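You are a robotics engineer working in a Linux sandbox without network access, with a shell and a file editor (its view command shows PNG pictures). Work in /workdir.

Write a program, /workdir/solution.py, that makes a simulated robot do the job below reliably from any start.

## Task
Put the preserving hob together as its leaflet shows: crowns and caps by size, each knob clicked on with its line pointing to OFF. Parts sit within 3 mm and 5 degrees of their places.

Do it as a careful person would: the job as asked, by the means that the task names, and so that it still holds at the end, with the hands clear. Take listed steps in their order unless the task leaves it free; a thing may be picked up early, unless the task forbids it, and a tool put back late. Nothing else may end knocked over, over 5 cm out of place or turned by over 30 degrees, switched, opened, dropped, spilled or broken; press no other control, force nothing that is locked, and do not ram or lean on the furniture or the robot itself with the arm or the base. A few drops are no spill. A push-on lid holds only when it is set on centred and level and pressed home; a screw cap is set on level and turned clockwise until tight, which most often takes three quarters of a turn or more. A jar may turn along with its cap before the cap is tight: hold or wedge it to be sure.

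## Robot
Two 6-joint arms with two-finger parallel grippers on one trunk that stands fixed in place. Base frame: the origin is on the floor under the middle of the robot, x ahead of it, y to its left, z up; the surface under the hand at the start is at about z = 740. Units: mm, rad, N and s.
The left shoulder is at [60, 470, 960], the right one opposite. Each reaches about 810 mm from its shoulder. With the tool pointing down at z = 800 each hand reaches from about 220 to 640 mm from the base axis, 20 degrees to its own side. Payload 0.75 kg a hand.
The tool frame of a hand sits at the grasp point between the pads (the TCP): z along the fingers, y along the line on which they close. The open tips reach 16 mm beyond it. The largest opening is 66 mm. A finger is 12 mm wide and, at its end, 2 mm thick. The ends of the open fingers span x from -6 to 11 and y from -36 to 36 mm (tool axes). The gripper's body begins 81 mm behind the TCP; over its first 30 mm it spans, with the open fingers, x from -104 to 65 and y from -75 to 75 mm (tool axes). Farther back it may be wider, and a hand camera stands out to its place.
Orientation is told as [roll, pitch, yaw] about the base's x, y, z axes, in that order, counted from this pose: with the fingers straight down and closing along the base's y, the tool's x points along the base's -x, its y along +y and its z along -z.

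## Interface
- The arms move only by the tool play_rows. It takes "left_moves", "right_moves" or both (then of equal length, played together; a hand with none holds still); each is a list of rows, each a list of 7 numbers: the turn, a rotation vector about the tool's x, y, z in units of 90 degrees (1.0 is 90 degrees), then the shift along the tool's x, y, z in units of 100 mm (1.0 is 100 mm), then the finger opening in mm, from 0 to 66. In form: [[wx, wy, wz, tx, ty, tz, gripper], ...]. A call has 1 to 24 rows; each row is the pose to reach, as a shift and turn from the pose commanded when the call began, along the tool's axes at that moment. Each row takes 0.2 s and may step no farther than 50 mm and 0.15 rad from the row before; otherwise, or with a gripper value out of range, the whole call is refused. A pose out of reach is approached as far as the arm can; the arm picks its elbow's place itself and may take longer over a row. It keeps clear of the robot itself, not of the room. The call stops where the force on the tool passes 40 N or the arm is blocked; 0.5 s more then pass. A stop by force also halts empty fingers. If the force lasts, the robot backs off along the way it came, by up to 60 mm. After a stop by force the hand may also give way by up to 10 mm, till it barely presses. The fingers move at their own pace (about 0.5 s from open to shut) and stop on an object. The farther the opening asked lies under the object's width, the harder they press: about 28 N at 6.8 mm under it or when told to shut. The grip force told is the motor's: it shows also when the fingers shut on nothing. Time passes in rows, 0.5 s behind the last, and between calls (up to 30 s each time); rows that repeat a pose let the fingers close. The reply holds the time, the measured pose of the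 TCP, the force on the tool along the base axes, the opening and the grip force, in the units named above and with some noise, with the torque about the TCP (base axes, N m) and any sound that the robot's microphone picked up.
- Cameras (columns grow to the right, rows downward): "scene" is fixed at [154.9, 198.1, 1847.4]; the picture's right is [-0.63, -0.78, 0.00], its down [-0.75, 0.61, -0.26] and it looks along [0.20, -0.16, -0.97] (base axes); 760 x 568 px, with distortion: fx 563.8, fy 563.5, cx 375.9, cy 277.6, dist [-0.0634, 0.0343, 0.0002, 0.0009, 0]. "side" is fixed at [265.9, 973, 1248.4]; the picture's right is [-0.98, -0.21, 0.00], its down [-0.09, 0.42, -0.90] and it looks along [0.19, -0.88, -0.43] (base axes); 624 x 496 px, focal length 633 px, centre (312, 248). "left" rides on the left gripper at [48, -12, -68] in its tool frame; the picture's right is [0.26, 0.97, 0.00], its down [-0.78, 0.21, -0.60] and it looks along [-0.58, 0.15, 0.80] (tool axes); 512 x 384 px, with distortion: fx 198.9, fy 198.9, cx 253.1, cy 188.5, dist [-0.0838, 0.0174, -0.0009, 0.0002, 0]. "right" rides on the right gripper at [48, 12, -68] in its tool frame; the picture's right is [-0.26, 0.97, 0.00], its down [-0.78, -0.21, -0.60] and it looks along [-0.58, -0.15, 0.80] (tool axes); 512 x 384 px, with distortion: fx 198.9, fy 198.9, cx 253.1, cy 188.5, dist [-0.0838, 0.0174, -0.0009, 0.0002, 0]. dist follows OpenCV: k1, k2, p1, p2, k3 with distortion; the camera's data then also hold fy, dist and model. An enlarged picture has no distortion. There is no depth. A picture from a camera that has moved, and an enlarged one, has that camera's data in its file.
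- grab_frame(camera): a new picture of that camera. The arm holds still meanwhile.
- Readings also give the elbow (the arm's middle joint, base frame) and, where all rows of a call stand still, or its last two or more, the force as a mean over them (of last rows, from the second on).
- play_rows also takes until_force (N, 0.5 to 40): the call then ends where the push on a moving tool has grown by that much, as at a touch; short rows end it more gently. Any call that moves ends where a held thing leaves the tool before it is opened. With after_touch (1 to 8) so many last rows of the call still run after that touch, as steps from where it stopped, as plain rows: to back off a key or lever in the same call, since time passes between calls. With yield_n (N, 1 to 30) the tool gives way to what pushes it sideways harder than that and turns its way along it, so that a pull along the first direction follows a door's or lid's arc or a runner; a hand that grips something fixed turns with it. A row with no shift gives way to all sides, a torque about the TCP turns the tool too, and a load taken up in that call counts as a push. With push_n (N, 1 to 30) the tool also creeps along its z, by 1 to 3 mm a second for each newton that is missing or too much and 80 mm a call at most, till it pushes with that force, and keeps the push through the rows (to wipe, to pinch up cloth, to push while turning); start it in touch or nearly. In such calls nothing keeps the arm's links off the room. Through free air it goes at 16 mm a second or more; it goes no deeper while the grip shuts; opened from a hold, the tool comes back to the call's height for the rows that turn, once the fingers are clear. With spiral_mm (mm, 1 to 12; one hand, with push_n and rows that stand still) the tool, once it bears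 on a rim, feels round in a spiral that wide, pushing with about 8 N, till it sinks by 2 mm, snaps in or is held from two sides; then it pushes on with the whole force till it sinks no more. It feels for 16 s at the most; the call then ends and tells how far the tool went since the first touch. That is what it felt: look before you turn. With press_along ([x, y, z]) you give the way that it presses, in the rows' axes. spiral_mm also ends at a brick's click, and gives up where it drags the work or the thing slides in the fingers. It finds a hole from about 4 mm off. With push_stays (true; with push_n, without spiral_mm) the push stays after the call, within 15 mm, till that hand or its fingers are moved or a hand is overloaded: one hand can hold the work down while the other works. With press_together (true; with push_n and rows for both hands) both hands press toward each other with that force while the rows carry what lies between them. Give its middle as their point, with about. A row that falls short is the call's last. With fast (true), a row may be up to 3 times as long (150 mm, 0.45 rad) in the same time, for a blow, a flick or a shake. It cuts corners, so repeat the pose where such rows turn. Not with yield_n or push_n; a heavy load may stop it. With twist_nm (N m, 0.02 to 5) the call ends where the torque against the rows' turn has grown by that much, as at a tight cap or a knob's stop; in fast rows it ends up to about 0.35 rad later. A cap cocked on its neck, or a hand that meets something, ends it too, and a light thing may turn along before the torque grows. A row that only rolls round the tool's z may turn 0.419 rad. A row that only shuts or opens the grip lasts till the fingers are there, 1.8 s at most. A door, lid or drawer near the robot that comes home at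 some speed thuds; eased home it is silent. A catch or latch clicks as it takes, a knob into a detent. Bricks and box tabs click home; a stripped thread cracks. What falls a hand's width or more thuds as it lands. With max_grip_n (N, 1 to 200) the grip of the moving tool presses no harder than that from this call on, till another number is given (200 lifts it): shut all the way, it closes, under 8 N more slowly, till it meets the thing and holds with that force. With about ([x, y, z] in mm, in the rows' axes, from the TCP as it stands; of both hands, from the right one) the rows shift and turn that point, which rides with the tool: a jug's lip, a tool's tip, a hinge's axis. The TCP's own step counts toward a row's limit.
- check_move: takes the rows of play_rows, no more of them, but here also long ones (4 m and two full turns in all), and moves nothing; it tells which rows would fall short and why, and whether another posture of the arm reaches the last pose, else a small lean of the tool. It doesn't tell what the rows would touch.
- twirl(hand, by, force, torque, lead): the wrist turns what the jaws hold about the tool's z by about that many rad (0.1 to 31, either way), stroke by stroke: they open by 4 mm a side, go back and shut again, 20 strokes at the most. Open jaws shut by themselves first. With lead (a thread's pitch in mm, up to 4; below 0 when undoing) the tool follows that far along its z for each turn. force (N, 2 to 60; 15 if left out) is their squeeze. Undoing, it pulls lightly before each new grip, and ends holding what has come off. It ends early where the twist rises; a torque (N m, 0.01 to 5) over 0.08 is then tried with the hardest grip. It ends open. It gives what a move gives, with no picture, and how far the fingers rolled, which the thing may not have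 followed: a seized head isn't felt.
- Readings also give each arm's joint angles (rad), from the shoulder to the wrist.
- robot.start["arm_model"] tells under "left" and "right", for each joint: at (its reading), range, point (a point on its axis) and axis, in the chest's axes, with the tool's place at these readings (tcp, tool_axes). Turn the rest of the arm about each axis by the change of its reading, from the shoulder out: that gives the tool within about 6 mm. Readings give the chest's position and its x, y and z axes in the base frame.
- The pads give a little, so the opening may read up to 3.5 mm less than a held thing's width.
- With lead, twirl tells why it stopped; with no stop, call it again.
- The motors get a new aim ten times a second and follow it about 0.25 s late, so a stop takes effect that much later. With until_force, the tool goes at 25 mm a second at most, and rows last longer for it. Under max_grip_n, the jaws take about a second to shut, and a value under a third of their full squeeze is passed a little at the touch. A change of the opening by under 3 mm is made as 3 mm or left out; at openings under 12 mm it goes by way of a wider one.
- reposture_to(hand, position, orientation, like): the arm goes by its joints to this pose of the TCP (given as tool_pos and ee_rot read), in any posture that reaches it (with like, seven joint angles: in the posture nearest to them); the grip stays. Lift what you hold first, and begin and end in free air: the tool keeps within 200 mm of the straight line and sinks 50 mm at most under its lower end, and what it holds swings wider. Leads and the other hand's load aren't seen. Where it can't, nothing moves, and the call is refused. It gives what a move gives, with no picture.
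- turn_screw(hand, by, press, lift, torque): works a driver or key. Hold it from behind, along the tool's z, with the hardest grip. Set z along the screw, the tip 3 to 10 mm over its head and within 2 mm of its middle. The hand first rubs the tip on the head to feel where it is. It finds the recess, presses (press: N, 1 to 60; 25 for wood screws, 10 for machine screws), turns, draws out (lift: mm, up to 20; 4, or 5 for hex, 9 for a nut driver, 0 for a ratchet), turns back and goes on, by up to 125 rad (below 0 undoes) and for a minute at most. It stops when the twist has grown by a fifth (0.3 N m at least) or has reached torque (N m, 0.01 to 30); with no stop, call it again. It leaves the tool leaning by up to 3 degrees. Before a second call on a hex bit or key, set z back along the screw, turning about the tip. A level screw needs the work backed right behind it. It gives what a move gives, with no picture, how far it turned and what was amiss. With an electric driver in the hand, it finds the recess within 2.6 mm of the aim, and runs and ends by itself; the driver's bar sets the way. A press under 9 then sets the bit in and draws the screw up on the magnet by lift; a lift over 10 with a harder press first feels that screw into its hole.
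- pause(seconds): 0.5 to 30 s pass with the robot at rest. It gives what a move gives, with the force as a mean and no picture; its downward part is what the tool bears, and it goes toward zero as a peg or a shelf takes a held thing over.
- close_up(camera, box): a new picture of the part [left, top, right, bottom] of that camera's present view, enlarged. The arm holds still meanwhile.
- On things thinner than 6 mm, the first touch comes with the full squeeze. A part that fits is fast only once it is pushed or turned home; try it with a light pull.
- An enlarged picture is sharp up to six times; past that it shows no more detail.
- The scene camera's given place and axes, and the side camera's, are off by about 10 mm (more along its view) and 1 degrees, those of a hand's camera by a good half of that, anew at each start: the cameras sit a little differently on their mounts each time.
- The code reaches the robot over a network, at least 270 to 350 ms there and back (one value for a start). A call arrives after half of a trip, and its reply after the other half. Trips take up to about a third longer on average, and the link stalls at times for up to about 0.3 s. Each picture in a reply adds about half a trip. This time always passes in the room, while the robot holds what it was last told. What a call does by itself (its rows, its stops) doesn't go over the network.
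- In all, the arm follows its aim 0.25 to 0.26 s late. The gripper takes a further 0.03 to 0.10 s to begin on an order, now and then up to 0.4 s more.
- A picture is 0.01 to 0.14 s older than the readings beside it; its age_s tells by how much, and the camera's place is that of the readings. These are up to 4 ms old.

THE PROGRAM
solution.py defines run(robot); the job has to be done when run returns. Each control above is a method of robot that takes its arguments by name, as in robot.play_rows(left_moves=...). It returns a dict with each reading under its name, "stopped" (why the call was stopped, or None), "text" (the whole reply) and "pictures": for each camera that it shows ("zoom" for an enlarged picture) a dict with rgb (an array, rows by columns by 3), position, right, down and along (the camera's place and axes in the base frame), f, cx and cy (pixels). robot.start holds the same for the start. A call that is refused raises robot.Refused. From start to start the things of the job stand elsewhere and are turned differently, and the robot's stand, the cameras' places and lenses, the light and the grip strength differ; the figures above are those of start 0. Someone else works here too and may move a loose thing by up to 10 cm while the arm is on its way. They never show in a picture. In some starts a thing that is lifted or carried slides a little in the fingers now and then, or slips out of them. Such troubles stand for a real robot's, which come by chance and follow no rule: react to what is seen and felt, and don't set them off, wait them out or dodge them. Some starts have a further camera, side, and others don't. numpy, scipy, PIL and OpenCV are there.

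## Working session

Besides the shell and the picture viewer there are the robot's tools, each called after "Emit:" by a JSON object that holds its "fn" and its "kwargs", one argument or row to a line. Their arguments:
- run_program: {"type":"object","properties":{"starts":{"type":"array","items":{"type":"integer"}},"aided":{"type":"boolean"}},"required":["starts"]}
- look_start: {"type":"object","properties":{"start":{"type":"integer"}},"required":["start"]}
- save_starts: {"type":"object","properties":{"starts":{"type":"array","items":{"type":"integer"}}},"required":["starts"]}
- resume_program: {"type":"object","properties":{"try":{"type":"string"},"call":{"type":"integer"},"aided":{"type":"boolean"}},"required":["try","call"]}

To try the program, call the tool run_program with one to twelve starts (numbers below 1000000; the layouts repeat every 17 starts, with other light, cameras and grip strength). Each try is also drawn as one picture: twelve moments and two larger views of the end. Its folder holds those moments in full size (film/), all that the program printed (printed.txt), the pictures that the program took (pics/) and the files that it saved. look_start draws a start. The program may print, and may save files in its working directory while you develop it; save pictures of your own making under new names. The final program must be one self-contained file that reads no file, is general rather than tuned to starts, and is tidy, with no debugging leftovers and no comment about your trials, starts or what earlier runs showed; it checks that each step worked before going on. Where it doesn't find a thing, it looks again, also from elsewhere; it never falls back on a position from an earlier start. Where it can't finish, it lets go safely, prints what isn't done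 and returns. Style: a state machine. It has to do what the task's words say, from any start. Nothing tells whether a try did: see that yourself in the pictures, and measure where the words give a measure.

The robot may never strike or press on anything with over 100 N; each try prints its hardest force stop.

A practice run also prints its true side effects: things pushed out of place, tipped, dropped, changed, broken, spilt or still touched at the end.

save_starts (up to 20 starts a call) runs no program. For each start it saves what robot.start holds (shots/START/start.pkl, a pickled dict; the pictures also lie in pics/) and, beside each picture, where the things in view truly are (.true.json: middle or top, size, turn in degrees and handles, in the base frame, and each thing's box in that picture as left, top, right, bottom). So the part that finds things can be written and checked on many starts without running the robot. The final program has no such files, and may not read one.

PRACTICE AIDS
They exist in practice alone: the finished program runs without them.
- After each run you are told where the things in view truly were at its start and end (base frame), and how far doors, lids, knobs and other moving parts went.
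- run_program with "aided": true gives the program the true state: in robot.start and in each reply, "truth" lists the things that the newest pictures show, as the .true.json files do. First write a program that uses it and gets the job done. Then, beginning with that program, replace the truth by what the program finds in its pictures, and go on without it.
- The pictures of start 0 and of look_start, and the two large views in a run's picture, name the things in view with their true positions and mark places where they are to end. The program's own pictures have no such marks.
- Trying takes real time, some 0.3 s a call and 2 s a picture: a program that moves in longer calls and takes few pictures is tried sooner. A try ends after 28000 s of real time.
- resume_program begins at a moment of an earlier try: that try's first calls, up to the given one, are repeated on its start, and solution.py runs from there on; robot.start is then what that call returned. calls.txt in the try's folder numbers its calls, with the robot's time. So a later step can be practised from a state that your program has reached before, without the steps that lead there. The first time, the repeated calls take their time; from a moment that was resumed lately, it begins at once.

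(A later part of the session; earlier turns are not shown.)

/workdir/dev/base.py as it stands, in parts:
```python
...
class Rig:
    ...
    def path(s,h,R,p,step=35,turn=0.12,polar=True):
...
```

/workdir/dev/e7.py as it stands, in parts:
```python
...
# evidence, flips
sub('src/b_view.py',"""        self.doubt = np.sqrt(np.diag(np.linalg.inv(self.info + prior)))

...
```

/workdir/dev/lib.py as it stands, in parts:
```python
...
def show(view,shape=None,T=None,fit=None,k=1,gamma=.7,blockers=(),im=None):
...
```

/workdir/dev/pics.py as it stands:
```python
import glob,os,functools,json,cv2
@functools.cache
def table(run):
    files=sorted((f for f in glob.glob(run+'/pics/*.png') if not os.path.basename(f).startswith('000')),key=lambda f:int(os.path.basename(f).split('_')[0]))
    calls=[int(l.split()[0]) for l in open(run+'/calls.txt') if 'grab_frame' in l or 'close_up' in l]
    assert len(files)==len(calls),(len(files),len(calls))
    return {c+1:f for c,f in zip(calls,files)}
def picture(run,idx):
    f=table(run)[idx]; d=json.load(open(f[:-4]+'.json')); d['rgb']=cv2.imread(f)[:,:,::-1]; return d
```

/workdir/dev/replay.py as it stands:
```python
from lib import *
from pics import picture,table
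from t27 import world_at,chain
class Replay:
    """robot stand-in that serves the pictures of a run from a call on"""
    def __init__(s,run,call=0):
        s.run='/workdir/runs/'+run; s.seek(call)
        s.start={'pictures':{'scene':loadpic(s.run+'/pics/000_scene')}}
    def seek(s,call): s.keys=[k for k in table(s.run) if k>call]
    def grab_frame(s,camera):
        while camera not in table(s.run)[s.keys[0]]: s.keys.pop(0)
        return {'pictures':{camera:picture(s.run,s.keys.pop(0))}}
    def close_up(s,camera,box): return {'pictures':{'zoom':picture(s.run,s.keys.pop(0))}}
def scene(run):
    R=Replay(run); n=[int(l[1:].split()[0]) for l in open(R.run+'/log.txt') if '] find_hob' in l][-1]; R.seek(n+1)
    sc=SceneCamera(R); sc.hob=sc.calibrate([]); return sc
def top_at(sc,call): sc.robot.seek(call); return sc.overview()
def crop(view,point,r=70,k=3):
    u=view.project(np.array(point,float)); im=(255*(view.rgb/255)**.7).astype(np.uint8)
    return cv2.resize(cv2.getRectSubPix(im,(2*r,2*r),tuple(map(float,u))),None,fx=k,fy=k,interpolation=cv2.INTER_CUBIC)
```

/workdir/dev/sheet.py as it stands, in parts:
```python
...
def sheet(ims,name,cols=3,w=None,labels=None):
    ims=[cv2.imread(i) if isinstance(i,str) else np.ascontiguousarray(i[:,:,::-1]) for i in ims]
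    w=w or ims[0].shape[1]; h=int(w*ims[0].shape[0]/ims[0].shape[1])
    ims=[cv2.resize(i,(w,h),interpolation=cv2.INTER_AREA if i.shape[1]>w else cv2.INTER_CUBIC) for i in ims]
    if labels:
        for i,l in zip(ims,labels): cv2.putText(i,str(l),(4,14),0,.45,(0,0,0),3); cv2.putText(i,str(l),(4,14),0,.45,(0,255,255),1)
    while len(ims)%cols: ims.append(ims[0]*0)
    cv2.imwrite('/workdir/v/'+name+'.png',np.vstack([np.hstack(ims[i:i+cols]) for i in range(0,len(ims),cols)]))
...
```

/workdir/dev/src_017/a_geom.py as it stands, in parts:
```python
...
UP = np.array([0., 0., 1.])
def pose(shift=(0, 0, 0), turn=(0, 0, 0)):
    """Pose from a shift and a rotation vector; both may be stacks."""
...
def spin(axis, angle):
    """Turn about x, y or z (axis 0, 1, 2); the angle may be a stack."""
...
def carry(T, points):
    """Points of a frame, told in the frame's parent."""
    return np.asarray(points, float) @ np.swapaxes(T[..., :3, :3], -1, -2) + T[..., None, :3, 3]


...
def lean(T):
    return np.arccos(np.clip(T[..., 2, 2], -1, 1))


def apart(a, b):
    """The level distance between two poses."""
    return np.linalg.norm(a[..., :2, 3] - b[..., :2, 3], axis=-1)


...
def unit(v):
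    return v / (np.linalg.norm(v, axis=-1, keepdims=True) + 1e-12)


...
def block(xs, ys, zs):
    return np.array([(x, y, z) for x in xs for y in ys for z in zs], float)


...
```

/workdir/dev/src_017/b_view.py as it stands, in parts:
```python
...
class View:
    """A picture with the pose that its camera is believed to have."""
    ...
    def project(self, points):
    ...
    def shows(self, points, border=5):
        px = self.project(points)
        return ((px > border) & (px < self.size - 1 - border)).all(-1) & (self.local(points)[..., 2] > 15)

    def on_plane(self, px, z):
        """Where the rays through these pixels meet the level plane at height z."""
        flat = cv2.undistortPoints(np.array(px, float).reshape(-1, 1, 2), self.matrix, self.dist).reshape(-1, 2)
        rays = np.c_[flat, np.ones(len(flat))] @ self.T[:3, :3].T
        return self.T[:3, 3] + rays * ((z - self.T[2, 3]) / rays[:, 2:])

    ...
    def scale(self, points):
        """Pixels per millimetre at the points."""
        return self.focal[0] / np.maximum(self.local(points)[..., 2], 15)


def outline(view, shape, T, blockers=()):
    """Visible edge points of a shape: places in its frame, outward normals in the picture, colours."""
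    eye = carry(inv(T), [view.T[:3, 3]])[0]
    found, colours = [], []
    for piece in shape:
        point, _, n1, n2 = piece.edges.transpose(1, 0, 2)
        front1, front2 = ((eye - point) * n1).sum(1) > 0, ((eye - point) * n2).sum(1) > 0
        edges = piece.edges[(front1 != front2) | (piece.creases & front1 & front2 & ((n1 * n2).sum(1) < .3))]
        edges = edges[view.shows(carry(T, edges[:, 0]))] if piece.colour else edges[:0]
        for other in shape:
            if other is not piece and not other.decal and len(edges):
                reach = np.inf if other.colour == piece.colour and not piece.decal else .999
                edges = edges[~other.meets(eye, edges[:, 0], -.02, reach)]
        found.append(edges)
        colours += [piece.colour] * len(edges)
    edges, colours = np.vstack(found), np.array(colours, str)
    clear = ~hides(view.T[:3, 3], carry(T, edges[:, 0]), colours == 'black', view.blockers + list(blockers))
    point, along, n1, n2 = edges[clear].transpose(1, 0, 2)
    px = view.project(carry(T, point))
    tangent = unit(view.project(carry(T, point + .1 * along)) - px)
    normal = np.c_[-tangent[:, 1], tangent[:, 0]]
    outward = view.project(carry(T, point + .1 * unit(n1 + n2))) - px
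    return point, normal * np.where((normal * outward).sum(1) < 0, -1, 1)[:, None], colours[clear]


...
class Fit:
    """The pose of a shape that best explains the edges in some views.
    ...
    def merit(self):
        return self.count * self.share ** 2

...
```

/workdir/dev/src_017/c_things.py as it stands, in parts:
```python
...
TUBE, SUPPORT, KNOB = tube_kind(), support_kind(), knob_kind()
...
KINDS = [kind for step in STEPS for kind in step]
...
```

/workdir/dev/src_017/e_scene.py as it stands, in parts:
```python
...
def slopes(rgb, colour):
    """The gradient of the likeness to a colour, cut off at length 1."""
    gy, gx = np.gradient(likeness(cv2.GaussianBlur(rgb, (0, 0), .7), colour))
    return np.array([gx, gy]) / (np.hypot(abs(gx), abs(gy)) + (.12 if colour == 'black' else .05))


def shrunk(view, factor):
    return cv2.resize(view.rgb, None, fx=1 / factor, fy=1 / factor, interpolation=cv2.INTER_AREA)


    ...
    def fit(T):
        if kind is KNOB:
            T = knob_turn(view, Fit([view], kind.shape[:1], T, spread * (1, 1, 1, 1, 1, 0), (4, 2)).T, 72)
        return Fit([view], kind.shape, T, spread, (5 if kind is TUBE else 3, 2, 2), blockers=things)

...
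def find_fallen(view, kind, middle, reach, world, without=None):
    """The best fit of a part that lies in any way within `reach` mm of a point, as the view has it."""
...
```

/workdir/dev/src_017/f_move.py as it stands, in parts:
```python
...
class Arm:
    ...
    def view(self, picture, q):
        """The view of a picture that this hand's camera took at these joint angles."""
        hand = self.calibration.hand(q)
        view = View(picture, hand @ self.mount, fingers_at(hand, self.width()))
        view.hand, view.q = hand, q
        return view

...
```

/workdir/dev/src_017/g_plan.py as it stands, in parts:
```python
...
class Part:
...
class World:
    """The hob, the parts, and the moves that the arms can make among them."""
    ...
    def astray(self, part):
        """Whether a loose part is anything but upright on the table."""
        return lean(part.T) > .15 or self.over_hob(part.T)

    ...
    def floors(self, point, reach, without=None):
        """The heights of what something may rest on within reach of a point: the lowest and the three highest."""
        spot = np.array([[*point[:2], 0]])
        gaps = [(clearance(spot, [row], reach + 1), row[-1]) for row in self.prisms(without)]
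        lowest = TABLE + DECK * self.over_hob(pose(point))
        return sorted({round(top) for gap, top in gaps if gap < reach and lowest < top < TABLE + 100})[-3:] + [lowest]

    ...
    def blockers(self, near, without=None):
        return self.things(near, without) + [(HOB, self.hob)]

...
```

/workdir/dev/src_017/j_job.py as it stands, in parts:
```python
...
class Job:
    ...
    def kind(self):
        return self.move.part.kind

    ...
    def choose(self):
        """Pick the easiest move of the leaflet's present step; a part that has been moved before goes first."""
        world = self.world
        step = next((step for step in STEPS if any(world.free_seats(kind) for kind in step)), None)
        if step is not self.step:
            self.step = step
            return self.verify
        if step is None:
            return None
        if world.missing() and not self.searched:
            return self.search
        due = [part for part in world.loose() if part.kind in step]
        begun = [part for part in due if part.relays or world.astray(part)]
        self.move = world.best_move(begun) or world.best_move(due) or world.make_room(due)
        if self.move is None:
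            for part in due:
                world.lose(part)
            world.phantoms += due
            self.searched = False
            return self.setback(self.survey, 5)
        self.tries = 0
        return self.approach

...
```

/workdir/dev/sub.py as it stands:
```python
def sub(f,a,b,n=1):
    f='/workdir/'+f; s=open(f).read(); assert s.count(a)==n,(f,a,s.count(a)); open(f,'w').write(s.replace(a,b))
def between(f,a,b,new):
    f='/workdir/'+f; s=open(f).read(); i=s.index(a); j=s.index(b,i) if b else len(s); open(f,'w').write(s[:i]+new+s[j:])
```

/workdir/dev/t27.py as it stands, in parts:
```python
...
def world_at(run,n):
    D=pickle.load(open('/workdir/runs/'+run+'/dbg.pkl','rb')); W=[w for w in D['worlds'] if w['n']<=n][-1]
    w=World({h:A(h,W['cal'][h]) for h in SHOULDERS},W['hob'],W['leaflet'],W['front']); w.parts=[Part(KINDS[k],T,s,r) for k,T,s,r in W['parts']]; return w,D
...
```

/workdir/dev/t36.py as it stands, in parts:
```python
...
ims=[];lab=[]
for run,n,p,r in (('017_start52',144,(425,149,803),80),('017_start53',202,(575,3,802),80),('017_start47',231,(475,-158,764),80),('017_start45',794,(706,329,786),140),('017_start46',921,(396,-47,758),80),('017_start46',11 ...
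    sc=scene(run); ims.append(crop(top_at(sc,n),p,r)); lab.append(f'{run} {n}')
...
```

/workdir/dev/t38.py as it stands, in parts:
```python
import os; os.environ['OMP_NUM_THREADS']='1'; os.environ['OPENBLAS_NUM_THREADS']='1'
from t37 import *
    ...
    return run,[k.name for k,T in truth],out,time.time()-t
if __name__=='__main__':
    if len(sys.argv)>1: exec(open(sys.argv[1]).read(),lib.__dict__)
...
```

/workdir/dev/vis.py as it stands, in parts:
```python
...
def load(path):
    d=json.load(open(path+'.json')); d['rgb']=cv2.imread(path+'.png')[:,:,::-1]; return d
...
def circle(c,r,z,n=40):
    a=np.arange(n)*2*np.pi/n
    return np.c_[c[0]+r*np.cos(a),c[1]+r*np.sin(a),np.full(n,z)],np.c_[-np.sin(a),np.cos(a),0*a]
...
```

View /workdir/v/a.png

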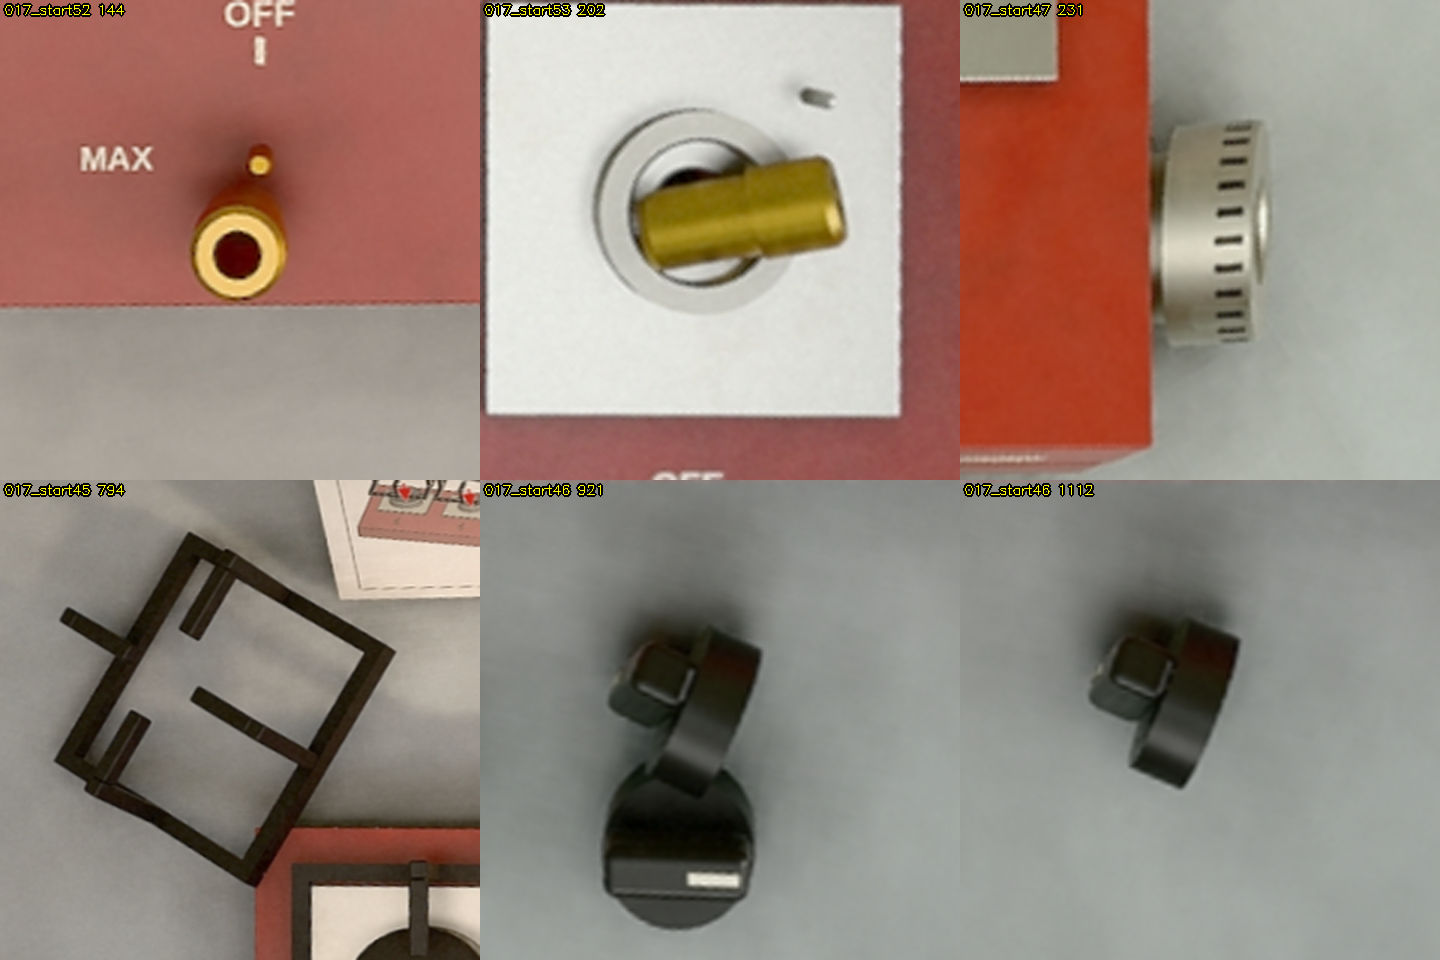

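```bash
cd /workdir/dev; cat > t40.py <<'EOF'
# collect fallen cases with pseudo truth
import os; os.environ['OMP_NUM_THREADS']='1'; os.environ['OPENBLAS_NUM_THREADS']='1'
from replay import *
import re
names={k.name:i for i,k in enumerate(KINDS)}
cases=[]
for run in sorted(os.listdir('/workdir/runs')):
    if run[:3]<'014' or not os.path.exists(f'/workdir/runs/{run}/dbg.pkl'): continue
    D=pickle.load(open(f'/workdir/runs/{run}/dbg.pkl','rb'))
    log=open(f'/workdir/runs/{run}/log.txt').read().split('\n')
    states=[(int(l[1:].split()[0]),l.split('] ')[1].split()[0]) for l in log if l.startswith('[')]
    surveys=[n for n,s in states if s=='survey']
    seen=set(); sc=None
    for i,f in enumerate(D['fits']):
        if f['tag']!='stand': continue
        st=[s for n,s in states if n<f['n']][-1]
        share=f['good'].sum()/max(len(f['good']),20)
        w,_=world_at(run,f['n']); kind=KINDS[names[f['shape']]]
        if st!='approach' or share<.6 or not w.astray(Part(kind,f['T'])): continue
        s=[n for n in surveys if n<f['n']][-1]
        if s in seen or any(s<n<f['n'] and t in('grasp','inspect') for n,t in states): continue
        seen.add(s)
        try:
            sc=sc or scene(run); top=top_at(sc,s)
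        except Exception as e: print(run,'fail',repr(e)); break
        w,_=world_at(run,s+60 if False else f['n'])
        parts=[(KINDS.index(p.kind),p.T,p.seat) for p in w.parts if not(p.kind is kind and p.seat is None and apart(p.T,f['T'])<45)]
        p=dict(top.picture); p['rgb']=top.rgb.round().astype(np.uint8)
        cases.append(dict(run=run,n=s,kind=names[f['shape']],T=f['T'],pic=p,cam=top.T,hob=w.hob,leaflet=w.leaflet,parts=parts,share=share))
        print(run,s,f['shape'],f['T'][:3,3],round(np.degrees(lean(f['T']))),round(share,2),flush=True)
pickle.dump(cases,open('cache/fallen.pkl','wb')); print(len(cases))
EOF
python3 t40.py
```

```text
014_start0 70 mixer tube [343.5  134.32 749.07] 91 0.83
014_start0 101 mixer tube [341.81 136.5  749.66] 91 0.85
014_start0 140 mixer tube [369.57 122.3  747.4 ] 87 0.83
014_start1 154 mixer tube [338.07 358.23 750.09] 89 0.81
014_start1 189 mixer tube [367.66 139.59 747.1 ] 88 0.84
014_start11 287 small crown [ 683.4  -224.03  765.71] 180 0.84
014_start11 325 small crown [376.41 -83.24 760.97] 90 0.93
014_start2 66 mixer tube [394.19  40.02 748.61] 88 0.87
014_start2 94 mixer tube [397.47  41.86 747.88] 84 0.85
014_start2 125 mixer tube [427.26  46.38 746.88] 88 0.67
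014_start3 69 mixer tube [519.86 293.58 747.07] 89 0.71
014_start3 143 mixer tube [436.36 308.92 748.83] 89 0.88
014_start3 178 mixer tube [403.12 112.18 744.93] 88 0.67
014_start4 112 mixer tube [ 264.55 -212.62  746.58] 84 0.79
014_start4 147 mixer tube [314.44  75.39 744.94] 88 0.72
014_start4 169 mixer tube [314.78  75.31 745.83] 89 0.77
014_start4 191 mixer tube [314.63  75.02 746.04] 90 0.74
014_start4 214 mixer tube [314.98  75.02 746.15] 90 0.74
014_start4 237 mixer tube [314.66  74.8  746.02] 90 0.75
014_start4 259 mixer tube [314.93  75.1  746.12] 90 0.77
014_start4 281 mixer tube [314.88  75.06 746.16] 90 0.77
014_start4 303 mixer tube [314.73  74.95 746.37] 90 0.77
014_start4 325 mixer tube [314.81  74.93 745.98] 90 0.76
014_start4 347 mixer tube [314.64  74.98 745.98] 90 0.77
014_start4 369 mixer tube [314.77  75.28 746.02] 89 0.79
014_start4 391 mixer tube [314.84  75.09 746.13] 90 0.78
014_start4 413 mixer tube [314.88  75.15 746.22] 90 0.77
014_start4 435 mixer tube [315.    75.09 746.22] 89 0.77
014_start4 457 mixer tube [314.82  75.07 746.  ] 89 0.78
014_start4 479 mixer tube [314.94  74.95 746.22] 90 0.78
014_start4 502 mixer tube [314.96  75.21 745.76] 89 0.75
014_start4 524 mixer tube [314.75  75.06 745.61] 89 0.8
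014_start4 546 mixer tube [314.5   75.05 745.87] 90 0.75
014_start4 568 mixer tube [314.84  74.94 745.9 ] 90 0.77
014_start4 590 mixer tube [314.83  75.05 746.62] 90 0.79
014_start4 612 mixer tube [314.69  74.78 745.42] 88 0.72
014_start4 635 mixer tube [314.99  75.   746.35] 90 0.78
014_start4 657 mixer tube [314.89  75.02 746.3 ] 89 0.79
014_start4 679 mixer tube [314.81  75.06 746.3 ] 90 0.78
014_start4 701 mixer tube [314.82  75.13 745.99] 90 0.78
014_start4 723 mixer tube [314.72  75.02 746.22] 90 0.78
014_start4 746 mixer tube [314.99  74.98 746.01] 89 0.78
014_start4 768 mixer tube [314.89  74.95 745.51] 88 0.69
014_start4 790 mixer tube [314.76  74.98 746.01] 90 0.76
014_start4 812 mixer tube [314.82  74.96 745.86] 89 0.75
014_start4 835 mixer tube [314.74  74.96 745.2 ] 88 0.75
014_start4 857 mixer tube [315.01  75.1  746.42] 90 0.78
014_start4 879 mixer tube [314.89  75.03 746.  ] 90 0.75
014_start4 901 mixer tube [314.71  75.02 745.98] 90 0.75
014_start4 923 mixer tube [314.95  75.42 746.27] 90 0.79
014_start4 945 mixer tube [315.04  75.27 746.52] 90 0.8
014_start4 967 mixer tube [314.99  75.03 746.18] 90 0.77
014_start4 989 mixer tube [315.02  75.13 745.94] 89 0.76
014_start4 1011 mixer tube [314.79  75.13 745.86] 89 0.78
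014_start4 1033 mixer tube [315.12  75.01 746.3 ] 90 0.76
014_start4 1055 mixer tube [314.85  75.13 746.12] 89 0.79
014_start4 1077 mixer tube [314.41  75.07 745.06] 88 0.74
014_start4 1278 small crown [ 580.71 -379.29  766.15] 179 0.75
014_start4 1313 small crown [ 579.71 -380.76  765.97] 180 0.72
014_start4 1356 small crown [354.74 115.52 762.26] 89 0.91
014_start4 1397 small crown [350.55 137.19 761.16] 90 0.81
014_start4 1425 small crown [353.63 159.76 762.64] 90 0.88
014_start4 1460 small crown [343.32 142.39 761.79] 90 0.88
014_start6 64 mixer tube [513.49 243.71 747.72] 88 0.83
014_start6 91 mixer tube [510.43 247.6  747.37] 87 0.85
014_start6 126 mixer tube [339.82 117.23 746.48] 88 0.75
014_start7 138 mixer tube [496.84 -33.1  791.2 ] 89 0.83
014_start7 172 mixer tube [489.65 -24.81 789.38] 85 0.76
014_start7 203 mixer tube [483.97 -12.71 789.79] 86 0.83
014_start7 635 small cap [ 348.94 -290.23  760.7 ] 178 0.75
014_start7 677 small cap [ 371.25 -113.3   762.83] 91 0.8
014_start7 811 small cap [ 386.17 -137.99  761.74] 86 0.6
014_start7 945 small cap [ 386.51 -137.93  762.09] 86 0.62
014_start7 1079 small cap [ 394.94 -132.55  761.7 ] 85 0.71
014_start7 1457 small cap [ 392.56 -133.45  761.58] 86 0.6
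016_start31 262 mixer tube [ 556.72 -112.4   821.13] 178 0.76
016_start31 292 mixer tube [393.91 -25.71 746.46] 84 0.79
016_start31 335 mixer tube [374.99 -19.53 745.95] 89 0.61
016_start31 410 medium crown [ 522.88 -233.5   765.97] 180 0.87
016_start31 452 medium crown [367.04 -84.43 766.03] 90 0.77
016_start32 71 mixer tube [380.64   1.55 746.14] 88 0.8
016_start32 107 mixer tube [413.98  -1.23 745.64] 88 0.74
016_start33 72 mixer tube [ 364.15 -118.4   746.84] 89 0.75
016_start33 109 mixer tube [361.31  17.52 748.47] 87 0.85
016_start34 175 mixer tube [350.33 -47.23 747.77] 89 0.82
016_start34 208 mixer tube [370.48 -59.27 747.55] 88 0.87
016_start35 67 mixer tube [644.34 329.99 745.98] 88 0.8
016_start35 99 mixer tube [374.59  58.65 748.02] 87 0.81
016_start36 85 mixer tube [387.41  52.01 747.3 ] 88 0.81
016_start36 119 mixer tube [405.04  44.86 747.61] 90 0.69
016_start37 69 mixer tube [559.69 279.58 747.4 ] 88 0.8
016_start37 105 mixer tube [425.09  97.21 747.03] 90 0.68
016_start38 384 medium cap [ 413.63 -339.91  757.02] 180 0.88
016_start38 422 medium cap [343.93  36.98 766.62] 90 0.95
016_start38 455 medium cap [348.67  57.14 766.04] 90 1.0
016_start38 861 knob [319.2   31.23 761.84] 130 0.97
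016_start38 894 knob [352.89 100.77 762.49] 130 0.85
016_start38 933 knob [358.56 104.37 756.13] 90 0.79
016_start39 366 small crown [ 528.17 -355.27  760.75] 86 0.6
016_start39 404 small crown [ 332.54 -135.57  762.46] 90 0.88
016_start40 68 mixer tube [514.24 246.92 747.21] 87 0.72
016_start40 454 medium cap [ 445.28 -426.25  756.63] 180 0.81
016_start40 492 medium cap [332.74  32.14 766.27] 90 0.93
016_start40 526 medium cap [383.8   71.33 766.1 ] 90 0.93
017_start42 359 large crown [441.01 -56.36 782.72] 0 0.95
017_start43 70 mixer tube [541.18 212.54 747.23] 87 0.8
017_start43 106 mixer tube [352.87 125.11 746.9 ] 88 0.72
017_start43 298 medium crown [ 520.8  -252.22  766.15] 180 0.83
017_start43 541 medium crown [328.79  37.3  765.82] 180 0.89
017_start43 625 medium crown [348.65  17.72 764.53] 90 0.83
017_start44 182 mixer tube [368.78 104.7  747.72] 86 0.84
017_start44 222 mixer tube [343.84   5.82 748.  ] 89 0.81
017_start44 441 small crown [456.31 -72.24 783.03] 0 0.9
017_start44 807 pan support [559.51 236.65 787.91] 3 0.84
017_start45 86 mixer tube [537.22 218.75 782.52] 0 0.89
017_start45 285 small crown [ 619.78 -180.13  766.06] 180 0.81
017_start45 326 small crown [396.34 -88.25 759.22] 92 0.82
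017_start45 358 small crown [502.25  28.26 782.69] 0 0.9
017_start46 476 medium cap [ 594.16 -118.89  813.57] 0 0.91
017_start46 521 medium cap [395.32 -95.31 766.86] 90 0.95
017_start46 1483 knob [397.8  -48.63 761.37] 123 0.65
017_start47 311 small crown [ 628.82 -363.94  765.44] 180 0.74
017_start47 354 small crown [ 346.18 -120.25  761.69] 92 0.67
017_start48 92 mixer tube [532.88  77.57 788.32] 0 0.96
017_start48 510 small cap [494.49 -54.45 782.29] 0 0.98
017_start48 672 pan support [593.83 237.82 762.74] 23 0.86
017_start49 298 large crown [470.26  62.94 783.28] 0 0.94
017_start49 640 pan support [572.15 152.19 788.11] 3 0.9
017_start50 296 large crown [ 476.14 -140.61  786.26] 7 0.91
017_start50 490 large cap [ 351.09 -178.76  742.36] 10 1.0
017_start51 245 medium crown [ 541.05 -179.54  766.05] 180 0.88
017_start51 288 medium crown [348.27 -35.3  764.51] 90 0.89
017_start51 838 pan support [572.09 312.56 763.4 ] 23 0.99
133
```

```bash
cd /workdir/dev; cat > t41.py <<'EOF'
import os; os.environ['OMP_NUM_THREADS']='1'; os.environ['OPENBLAS_NUM_THREADS']='1'
from replay import *
import multiprocessing as mp, lib
cv2.setNumThreads(1)
def load():
    C=[c for c in pickle.load(open('cache/fallen.pkl','rb')) if not(c['run']=='014_start4' and 150<c['n']<1100) and not (c['run']=='014_start7' and c['n']>800) and not (c['run']=='017_start46' and c['n']>1000)]
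    if not os.path.exists('cache/fallen2.pkl'):
        out=[]
        for run,n,name,p,z in (('017_start52',144,'mixer tube',(422,139,803),(0,0,1)),('017_start53',202,'mixer tube',(575,3,802),(.17,-.95,.2)),('017_start47',231,'medium crown',(475,-158,765),(0,-1,0)),('017_start45',794,'pan support',(706,329,786),(.3,.3,.9)),('017_start46',921,'knob',(396,-47,758),(.3,.95,0)),('017_start46',1112,'knob',(396,-47,758),(.3,.95,0))):
            sc=scene(run); top=top_at(sc,n); w,_=world_at(run,n+15); k=[i for i,k in enumerate(KINDS) if k.name==name][0]; kind=KINDS[k]
            z=unit(np.array(z,float)); T=pose(np.array(p)-z*kind.height/2,np.cross(UP,z)/max(np.linalg.norm(np.cross(UP,z)),1e-9)*np.arccos(z[2]))
            parts=[(KINDS.index(q.kind),q.T,q.seat) for q in w.parts if not(q.kind is kind and q.seat is None and apart(q.T,T)<25)]
            pic=dict(top.picture); pic['rgb']=top.rgb.round().astype(np.uint8)
            out.append(dict(run=run,n=n,kind=k,T=T,pic=pic,cam=top.T,hob=w.hob,leaflet=w.leaflet,parts=parts,share=0))
        pickle.dump(out,open('cache/fallen2.pkl','wb'))
    return C+pickle.load(open('cache/fallen2.pkl','rb'))
C=load()
def setup(c):
    w=World({},c['hob'],c['leaflet'],250); w.parts=[Part(KINDS[k],T,s) for k,T,s in c['parts']]
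    return View(c['pic'],c['cam']),w,KINDS[c['kind']]
def mid(kind,T): return carry(T,[(kind.waist or kind.height/2)*UP])[0]
def one(i):
    c=C[i]; top,w,kind=setup(c); rng=np.random.default_rng(i); t=time.time()
    f=lib.find_fallen(top,kind,mid(kind,c['T'])+np.r_[rng.uniform(-8,8,2),0],25,w)
    d=np.linalg.norm(mid(kind,f.T)-mid(kind,c['T'])); cosang=f.T[:3,2]@c['T'][:3,2]
    ang=np.degrees(np.arccos(np.clip(abs(cosang) if kind.waist else cosang,-1,1)))
    return i,d,ang,f.share,f.count,np.degrees(lean(f.T)),cosang<0,time.time()-t,f.T
if __name__=='__main__':
    if len(sys.argv)>1: exec(open(sys.argv[1]).read(),lib.__dict__)
    with mp.Pool(2) as P: R=P.map(one,range(len(C)),1)
    pickle.dump(R,open('cache/fallen_res.pkl','wb'))
    bad=0
    for i,d,ang,share,count,ln,flip,t,T in R:
        c=C[i]; wrong=d>8 or ang>15 or share<.5; bad+=wrong
        if wrong or not c['share']: print(i,c['run'],c['n'],KINDS[c['kind']].name,f"true lean {np.degrees(lean(c['T'])):.0f} d {d:.1f} ang {ang:.0f} share {share:.2f} n {count} lean {ln:.0f} t {t:.1f}")
    print('bad',bad,'of',len(R),'flips',sum(r[6] for r in R),{k.name:round(np.mean([r[7] for r in R if KINDS[C[r[0]]['kind']] is k] or [0]),1) for k in KINDS})
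EOF
python3 t41.py
```

```text
6 014_start11 325 small crown true lean 90 d 10.0 ang 86 share 0.50 n 86 lean 90 t 0.2
27 014_start7 635 small cap true lean 178 d 2.0 ang 18 share 1.00 n 56 lean 20 t 0.2
29 016_start31 262 mixer tube true lean 178 d 9.1 ang 2 share 1.00 n 91 lean 0 t 0.3
37 016_start33 109 mixer tube true lean 87 d 16.9 ang 87 share 0.74 n 73 lean 180 t 0.2
50 016_start38 894 knob true lean 130 d 5.7 ang 8 share 0.42 n 30 lean 132 t 0.6
51 016_start38 933 knob true lean 90 d 3.0 ang 170 share 0.60 n 47 lean 86 t 0.6
69 017_start45 285 small crown true lean 180 d 10.1 ang 20 share 0.81 n 111 lean 20 t 0.2
72 017_start46 476 medium cap true lean 0 d 2.3 ang 20 share 0.86 n 89 lean 20 t 0.4
74 017_start47 311 small crown true lean 180 d 9.3 ang 0 share 0.74 n 102 lean 0 t 0.2
77 017_start48 510 small cap true lean 0 d 2.8 ang 20 share 0.95 n 53 lean 20 t 0.2
81 017_start50 296 large crown true lean 7 d 2.8 ang 18 share 0.82 n 164 lean 20 t 0.3
85 017_start51 838 pan support true lean 23 d 12.5 ang 16 share 0.33 n 151 lean 30 t 1.3
86 017_start52 144 mixer tube true lean 0 d 10.5 ang 0 share 0.73 n 82 lean 0 t 0.2
87 017_start53 202 mixer tube true lean 78 d 8.8 ang 12 share 0.88 n 99 lean 90 t 0.3
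88 017_start47 231 medium crown true lean 90 d 15.4 ang 6 share 0.57 n 55 lean 90 t 0.3
89 017_start45 794 pan support true lean 25 d 21.3 ang 8 share 1.00 n 433 lean 23 t 1.3
90 017_start46 921 knob true lean 90 d 26.0 ang 78 share 0.35 n 7 lean 132 t 0.6
91 017_start46 1112 knob true lean 90 d 14.6 ang 104 share 0.49 n 36 lean 134 t 0.6
bad 18 of 92 flips 9 {'mixer tube': np.float64(0.2), 'large crown': np.float64(0.3), 'small crown': np.float64(0.2), 'medium crown': np.float64(0.3), 'large cap': np.float64(0.2), 'small cap': np.float64(0.2), 'medium cap': np.float64(0.2), 'pan support': np.float64(2.2), 'knob': np.float64(0.6)}
```

```bash
cd /workdir/dev; cat > t42.py <<'EOF'
from t41 import *
R=pickle.load(open('cache/fallen_res.pkl','rb'))
ims=[];lab=[]
for i in map(int,sys.argv[1:]):
    c=C[i]; top,w,kind=setup(c); T=R[i][-1]
    r=110 if kind is SUPPORT else 60; u=top.project(mid(kind,c['T'])); k=360/(2*r)
    pic=dict(rgb=cv2.resize(cv2.getRectSubPix(top.rgb,(2*r,2*r),tuple(map(float,u))),(360,360),interpolation=cv2.INTER_CUBIC).clip(0,255),f=top.focal[0]*k,cx=(top.centre[0]-u[0]+r)*k,cy=(top.centre[1]-u[1]+r)*k)
    v=View(pic,top.T); ims.append(show(v,kind.shape,T,blockers=w.blockers(T))); lab.append(f"{i} {kind.name} {R[i][3]:.2f}")
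sheet(ims,'a',4,360,lab)
EOF
python3 t42.py 6 27 37 50 51 69 72 81 85 88 90 91
```

```text
(no output)
```

View /workdir/v/a.png

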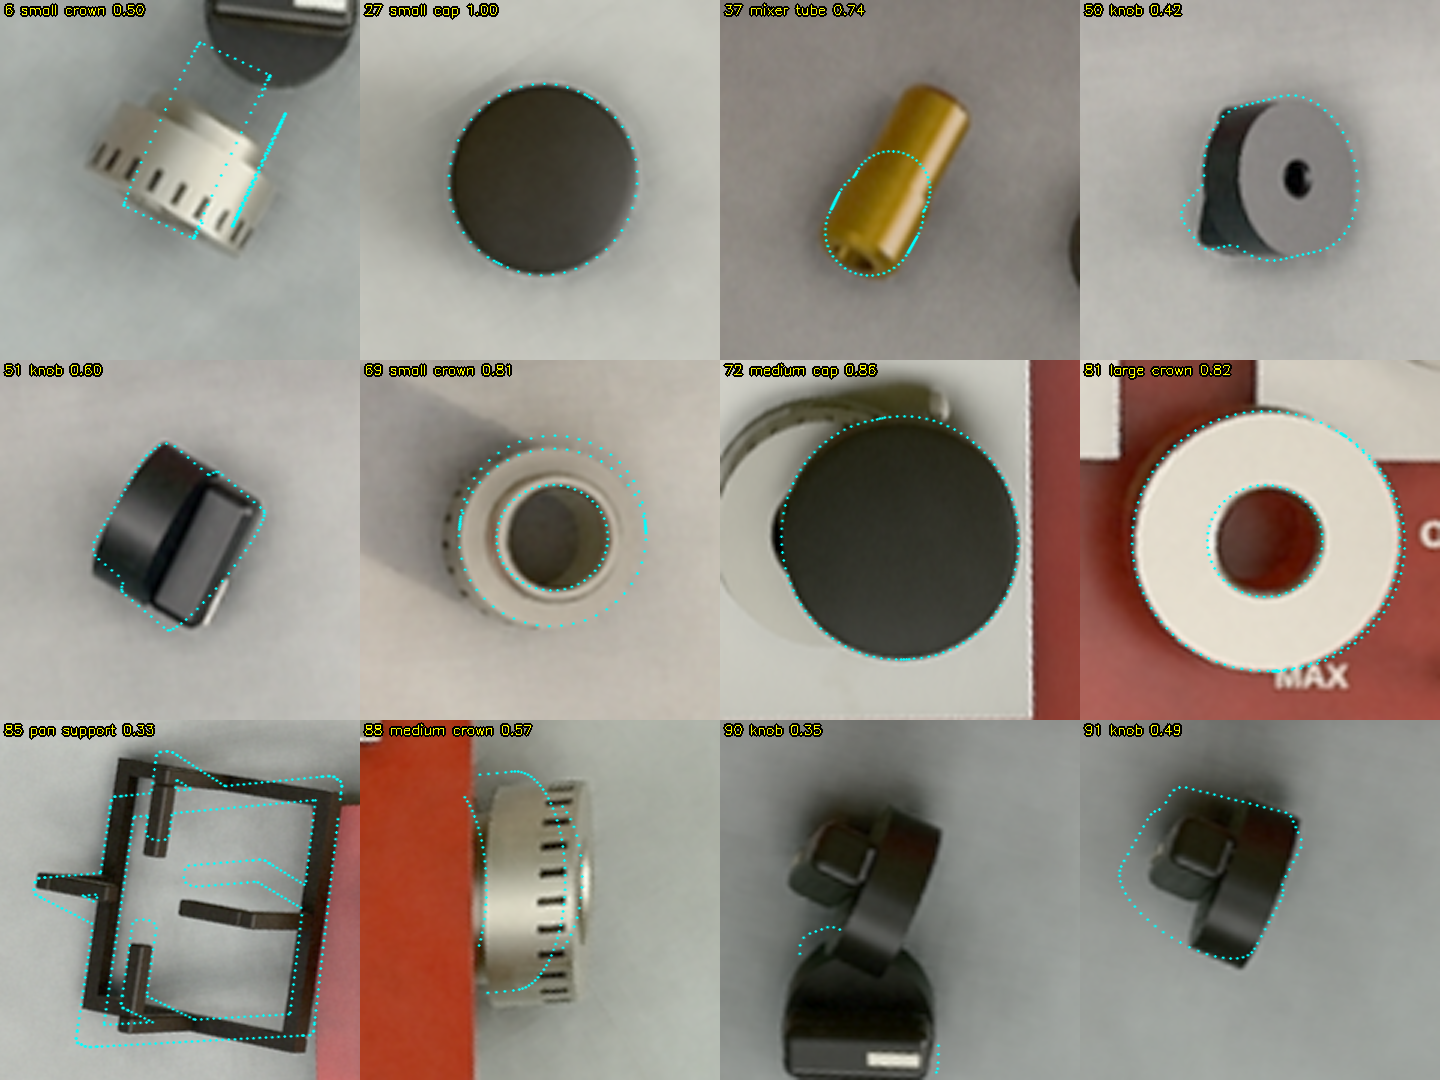

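```bash
cd /workdir/dev; python3 - <<'EOF'
from sub import *
sub('src/b_view.py',"""        edges = edges[view.shows(carry(T, edges[:, 0]))] if piece.colour else edges[:0]
""","""        grazed = piece.decal and abs(unit(eye - piece.middle)[2]) < .25
        edges = edges[view.shows(carry(T, edges[:, 0]))] if piece.colour and not grazed else edges[:0]
""")
EOF
python3 t41.py | tail -22
cat > x3.py <<'EOF'
def attitudes(kind):
    """The ways in which a part may have come to lie."""
    leans = (0, 14, 28) if kind is SUPPORT else (0, 20, 90, 132, 180) if kind is KNOB else (0, 20, 90, 180)
    twists = np.arange(0, 90, 10) if kind is SUPPORT else np.arange(0, 360, 22.5) if kind is KNOB else [0]
    return [spin(2, np.radians(way)) @ spin(1, np.radians(angle)) @ spin(2, np.radians(turn))
            for angle in leans for turn in twists
            for way in (range(0, 360, 45 if angle == 20 else 20 if kind.symmetry else 10) if angle % 180 else [0])]
EOF
python3 t41.py x3.py | tail -22
```

```text
6 014_start11 325 small crown true lean 90 d 13.1 ang 89 share 0.39 n 72 lean 180 t 0.2
17 014_start4 1356 small crown true lean 89 d 13.5 ang 90 share 0.35 n 65 lean 180 t 0.2
27 014_start7 635 small cap true lean 178 d 2.0 ang 18 share 1.00 n 56 lean 20 t 0.2
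29 016_start31 262 mixer tube true lean 178 d 9.1 ang 2 share 1.00 n 91 lean 0 t 0.3
37 016_start33 109 mixer tube true lean 87 d 16.9 ang 87 share 0.74 n 73 lean 180 t 0.2
50 016_start38 894 knob true lean 130 d 5.7 ang 8 share 0.42 n 30 lean 132 t 0.6
52 016_start39 366 small crown true lean 86 d 5.1 ang 70 share 0.40 n 55 lean 20 t 0.2
63 017_start43 625 medium crown true lean 90 d 5.4 ang 9 share 0.49 n 79 lean 90 t 0.2
69 017_start45 285 small crown true lean 180 d 10.1 ang 20 share 0.81 n 111 lean 20 t 0.2
70 017_start45 326 small crown true lean 92 d 6.4 ang 82 share 0.42 n 58 lean 20 t 0.2
72 017_start46 476 medium cap true lean 0 d 2.3 ang 20 share 0.86 n 89 lean 20 t 0.4
74 017_start47 311 small crown true lean 180 d 9.3 ang 0 share 0.74 n 102 lean 0 t 0.2
77 017_start48 510 small cap true lean 0 d 2.8 ang 20 share 0.95 n 53 lean 20 t 0.2
81 017_start50 296 large crown true lean 7 d 2.8 ang 18 share 0.82 n 164 lean 20 t 0.2
85 017_start51 838 pan support true lean 23 d 12.5 ang 16 share 0.33 n 151 lean 30 t 1.3
86 017_start52 144 mixer tube true lean 0 d 10.5 ang 0 share 0.73 n 82 lean 0 t 0.2
87 017_start53 202 mixer tube true lean 78 d 8.8 ang 12 share 0.88 n 99 lean 90 t 0.3
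88 017_start47 231 medium crown true lean 90 d 15.4 ang 6 share 0.57 n 55 lean 90 t 0.3
89 017_start45 794 pan support true lean 25 d 21.3 ang 8 share 1.00 n 433 lean 23 t 1.3
90 017_start46 921 knob true lean 90 d 26.0 ang 78 share 0.35 n 7 lean 132 t 0.6
91 017_start46 1112 knob true lean 90 d 14.6 ang 104 share 0.49 n 36 lean 134 t 0.6
bad 21 of 92 flips 12 {'mixer tube': np.float64(0.2), 'large crown': np.float64(0.2), 'small crown': np.float64(0.2), 'medium crown': np.float64(0.2), 'large cap': np.float64(0.2), 'small cap': np.float64(0.2), 'medium cap': np.float64(0.2), 'pan support': np.float64(2.1), 'knob': np.float64(0.6)}
27 014_start7 635 small cap true lean 178 d 2.0 ang 18 share 1.00 n 56 lean 20 t 0.2
29 016_start31 262 mixer tube true lean 178 d 9.1 ang 2 share 1.00 n 91 lean 0 t 0.4
37 016_start33 109 mixer tube true lean 87 d 16.9 ang 87 share 0.74 n 73 lean 180 t 0.2
69 017_start45 285 small crown true lean 180 d 10.1 ang 20 share 0.81 n 111 lean 20 t 0.2
72 017_start46 476 medium cap true lean 0 d 2.3 ang 20 share 0.86 n 89 lean 20 t 0.5
74 017_start47 311 small crown true lean 180 d 9.3 ang 0 share 0.74 n 102 lean 0 t 0.2
77 017_start48 510 small cap true lean 0 d 2.8 ang 20 share 0.95 n 53 lean 20 t 0.2
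81 017_start50 296 large crown true lean 7 d 2.8 ang 18 share 0.82 n 164 lean 20 t 0.3
86 017_start52 144 mixer tube true lean 0 d 10.5 ang 0 share 0.73 n 82 lean 0 t 0.2
87 017_start53 202 mixer tube true lean 78 d 8.8 ang 12 share 0.88 n 99 lean 90 t 0.4
88 017_start47 231 medium crown true lean 90 d 15.4 ang 6 share 0.57 n 55 lean 90 t 0.4
89 017_start45 794 pan support true lean 25 d 21.3 ang 8 share 1.00 n 434 lean 23 t 2.6
90 017_start46 921 knob true lean 90 d 29.4 ang 90 share 0.35 n 7 lean 179 t 1.4
91 017_start46 1112 knob true lean 90 d 12.9 ang 7 share 0.63 n 50 lean 88 t 1.4
bad 14 of 92 flips 11 {'mixer tube': np.float64(0.3), 'large crown': np.float64(0.3), 'small crown': np.float64(0.2), 'medium crown': np.float64(0.3), 'large cap': np.float64(0.2), 'small cap': np.float64(0.2), 'medium cap': np.float64(0.3), 'pan support': np.float64(5.1), 'knob': np.float64(1.5)}
```

```bash
cd /workdir/dev; cat >> x3.py <<'EOF'
import os
N=int(os.environ.get('N',20)); PR=float(os.environ.get('PR',.8))
def find_fallen(view, kind, middle, reach, world, without=None):
    """The best fit of a part that lies in any way within `reach` mm of a point, as the view has it."""
    px, things, factor = view.project(middle), world.blockers(pose(middle), without), max(1., 1.5 * view.scale(middle))
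    small = shrunk(view, factor)
    unknown = np.ones(small.shape[:2], np.uint8)
    for shape, T in things:
        for at in view.project(carry(T, outline(view, shape, T)[0])) / factor:
            cv2.circle(unknown, at.astype(int), 2, 0, -1)
    slope = {piece.colour: slopes(small, piece.colour) * unknown for piece in kind.shape if piece.colour}
    steps = np.arange(-reach, reach + 1, 1.5)
    shifts = block(steps, steps, (0,)) @ view.T[:3, :3].T
    guesses = []
    for z in world.floors(middle, kind.radius / 2, without):
        for T in attitudes(kind):
            points = carry(T, np.vstack([piece.corners for piece in kind.shape]))
            centre = (points.max(0) + points.min(0)) / 2
            height = z + centre[2] - points[:, 2].min()
            place = view.on_plane(px, height)[0]
            T = pose(place - centre) @ T
            point, normal, colours = outline(view, kind.shape, T)
            moved = view.project(place + shifts) - px
            score = np.zeros(len(shifts))
            some = slice(None, None, len(point) // 50 + 1)
            for at, (nx, ny), colour in zip(view.project(carry(T, point[some])), normal[some], colours[some]):
                column, row = np.clip((at + moved + .5) / factor, 0, np.array(small.shape[1::-1]) - 1).astype(int).T
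                drop = -nx * slope[colour][0, row, column] - ny * slope[colour][1, row, column]
                score += abs(drop) if colour == 'grey' else drop
            shift = view.on_plane(px + moved[score.argmax()], height)[0] - place
            guesses.append((score.max() / max(len(point[some]), 20), pose(shift) @ T, pose(place + shift)))
    guesses.sort(key=lambda guess: -guess[0])
    rocking = .15 if kind is KNOB else .02
    global FITS
    FITS=[Fit([view], kind.shape, T, np.r_[5, 5, .7, rocking, rocking, .2], (4, 2.5, 1.5, 1), pivot, things)
                   for _, T, pivot in guesses[:N]]
    resting = max(FITS, key=lambda fit: fit.merit() * (PR if .2 < lean(fit.T) < .6 else 1))
    propped = Fit([view], kind.shape, resting.T, np.r_[[5] * 3, [.15] * 3], (4, 2.5, 1.5, 1), blockers=things)
    return propped if propped.merit() > 1.4 * resting.merit() else resting
EOF
N=25 PR=.75 python3 t41.py x3.py | tail -22;  python3 t42.py 29 37 69 74 86 87 88 89 90 91 27 72
```

```text
29 016_start31 262 mixer tube true lean 178 d 10.9 ang 18 share 0.68 n 72 lean 20 t 0.6
37 016_start33 109 mixer tube true lean 87 d 16.9 ang 87 share 0.74 n 73 lean 180 t 0.4
66 017_start44 441 small crown true lean 0 d 4.1 ang 19 share 0.72 n 91 lean 20 t 0.4
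74 017_start47 311 small crown true lean 180 d 9.3 ang 0 share 0.74 n 102 lean 0 t 0.4
86 017_start52 144 mixer tube true lean 0 d 10.5 ang 0 share 0.73 n 82 lean 0 t 0.4
87 017_start53 202 mixer tube true lean 78 d 8.8 ang 12 share 0.88 n 99 lean 90 t 0.6
88 017_start47 231 medium crown true lean 90 d 32.1 ang 62 share 0.55 n 42 lean 90 t 0.6
89 017_start45 794 pan support true lean 25 d 25.2 ang 8 share 0.75 n 325 lean 27 t 3.5
90 017_start46 921 knob true lean 90 d 12.2 ang 11 share 0.71 n 42 lean 88 t 1.8
91 017_start46 1112 knob true lean 90 d 12.3 ang 6 share 0.64 n 50 lean 90 t 1.7
bad 10 of 92 flips 9 {'mixer tube': np.float64(0.4), 'large crown': np.float64(0.5), 'small crown': np.float64(0.4), 'medium crown': np.float64(0.5), 'large cap': np.float64(0.4), 'small cap': np.float64(0.4), 'medium cap': np.float64(0.4), 'pan support': np.float64(6.3), 'knob': np.float64(1.7)}
```

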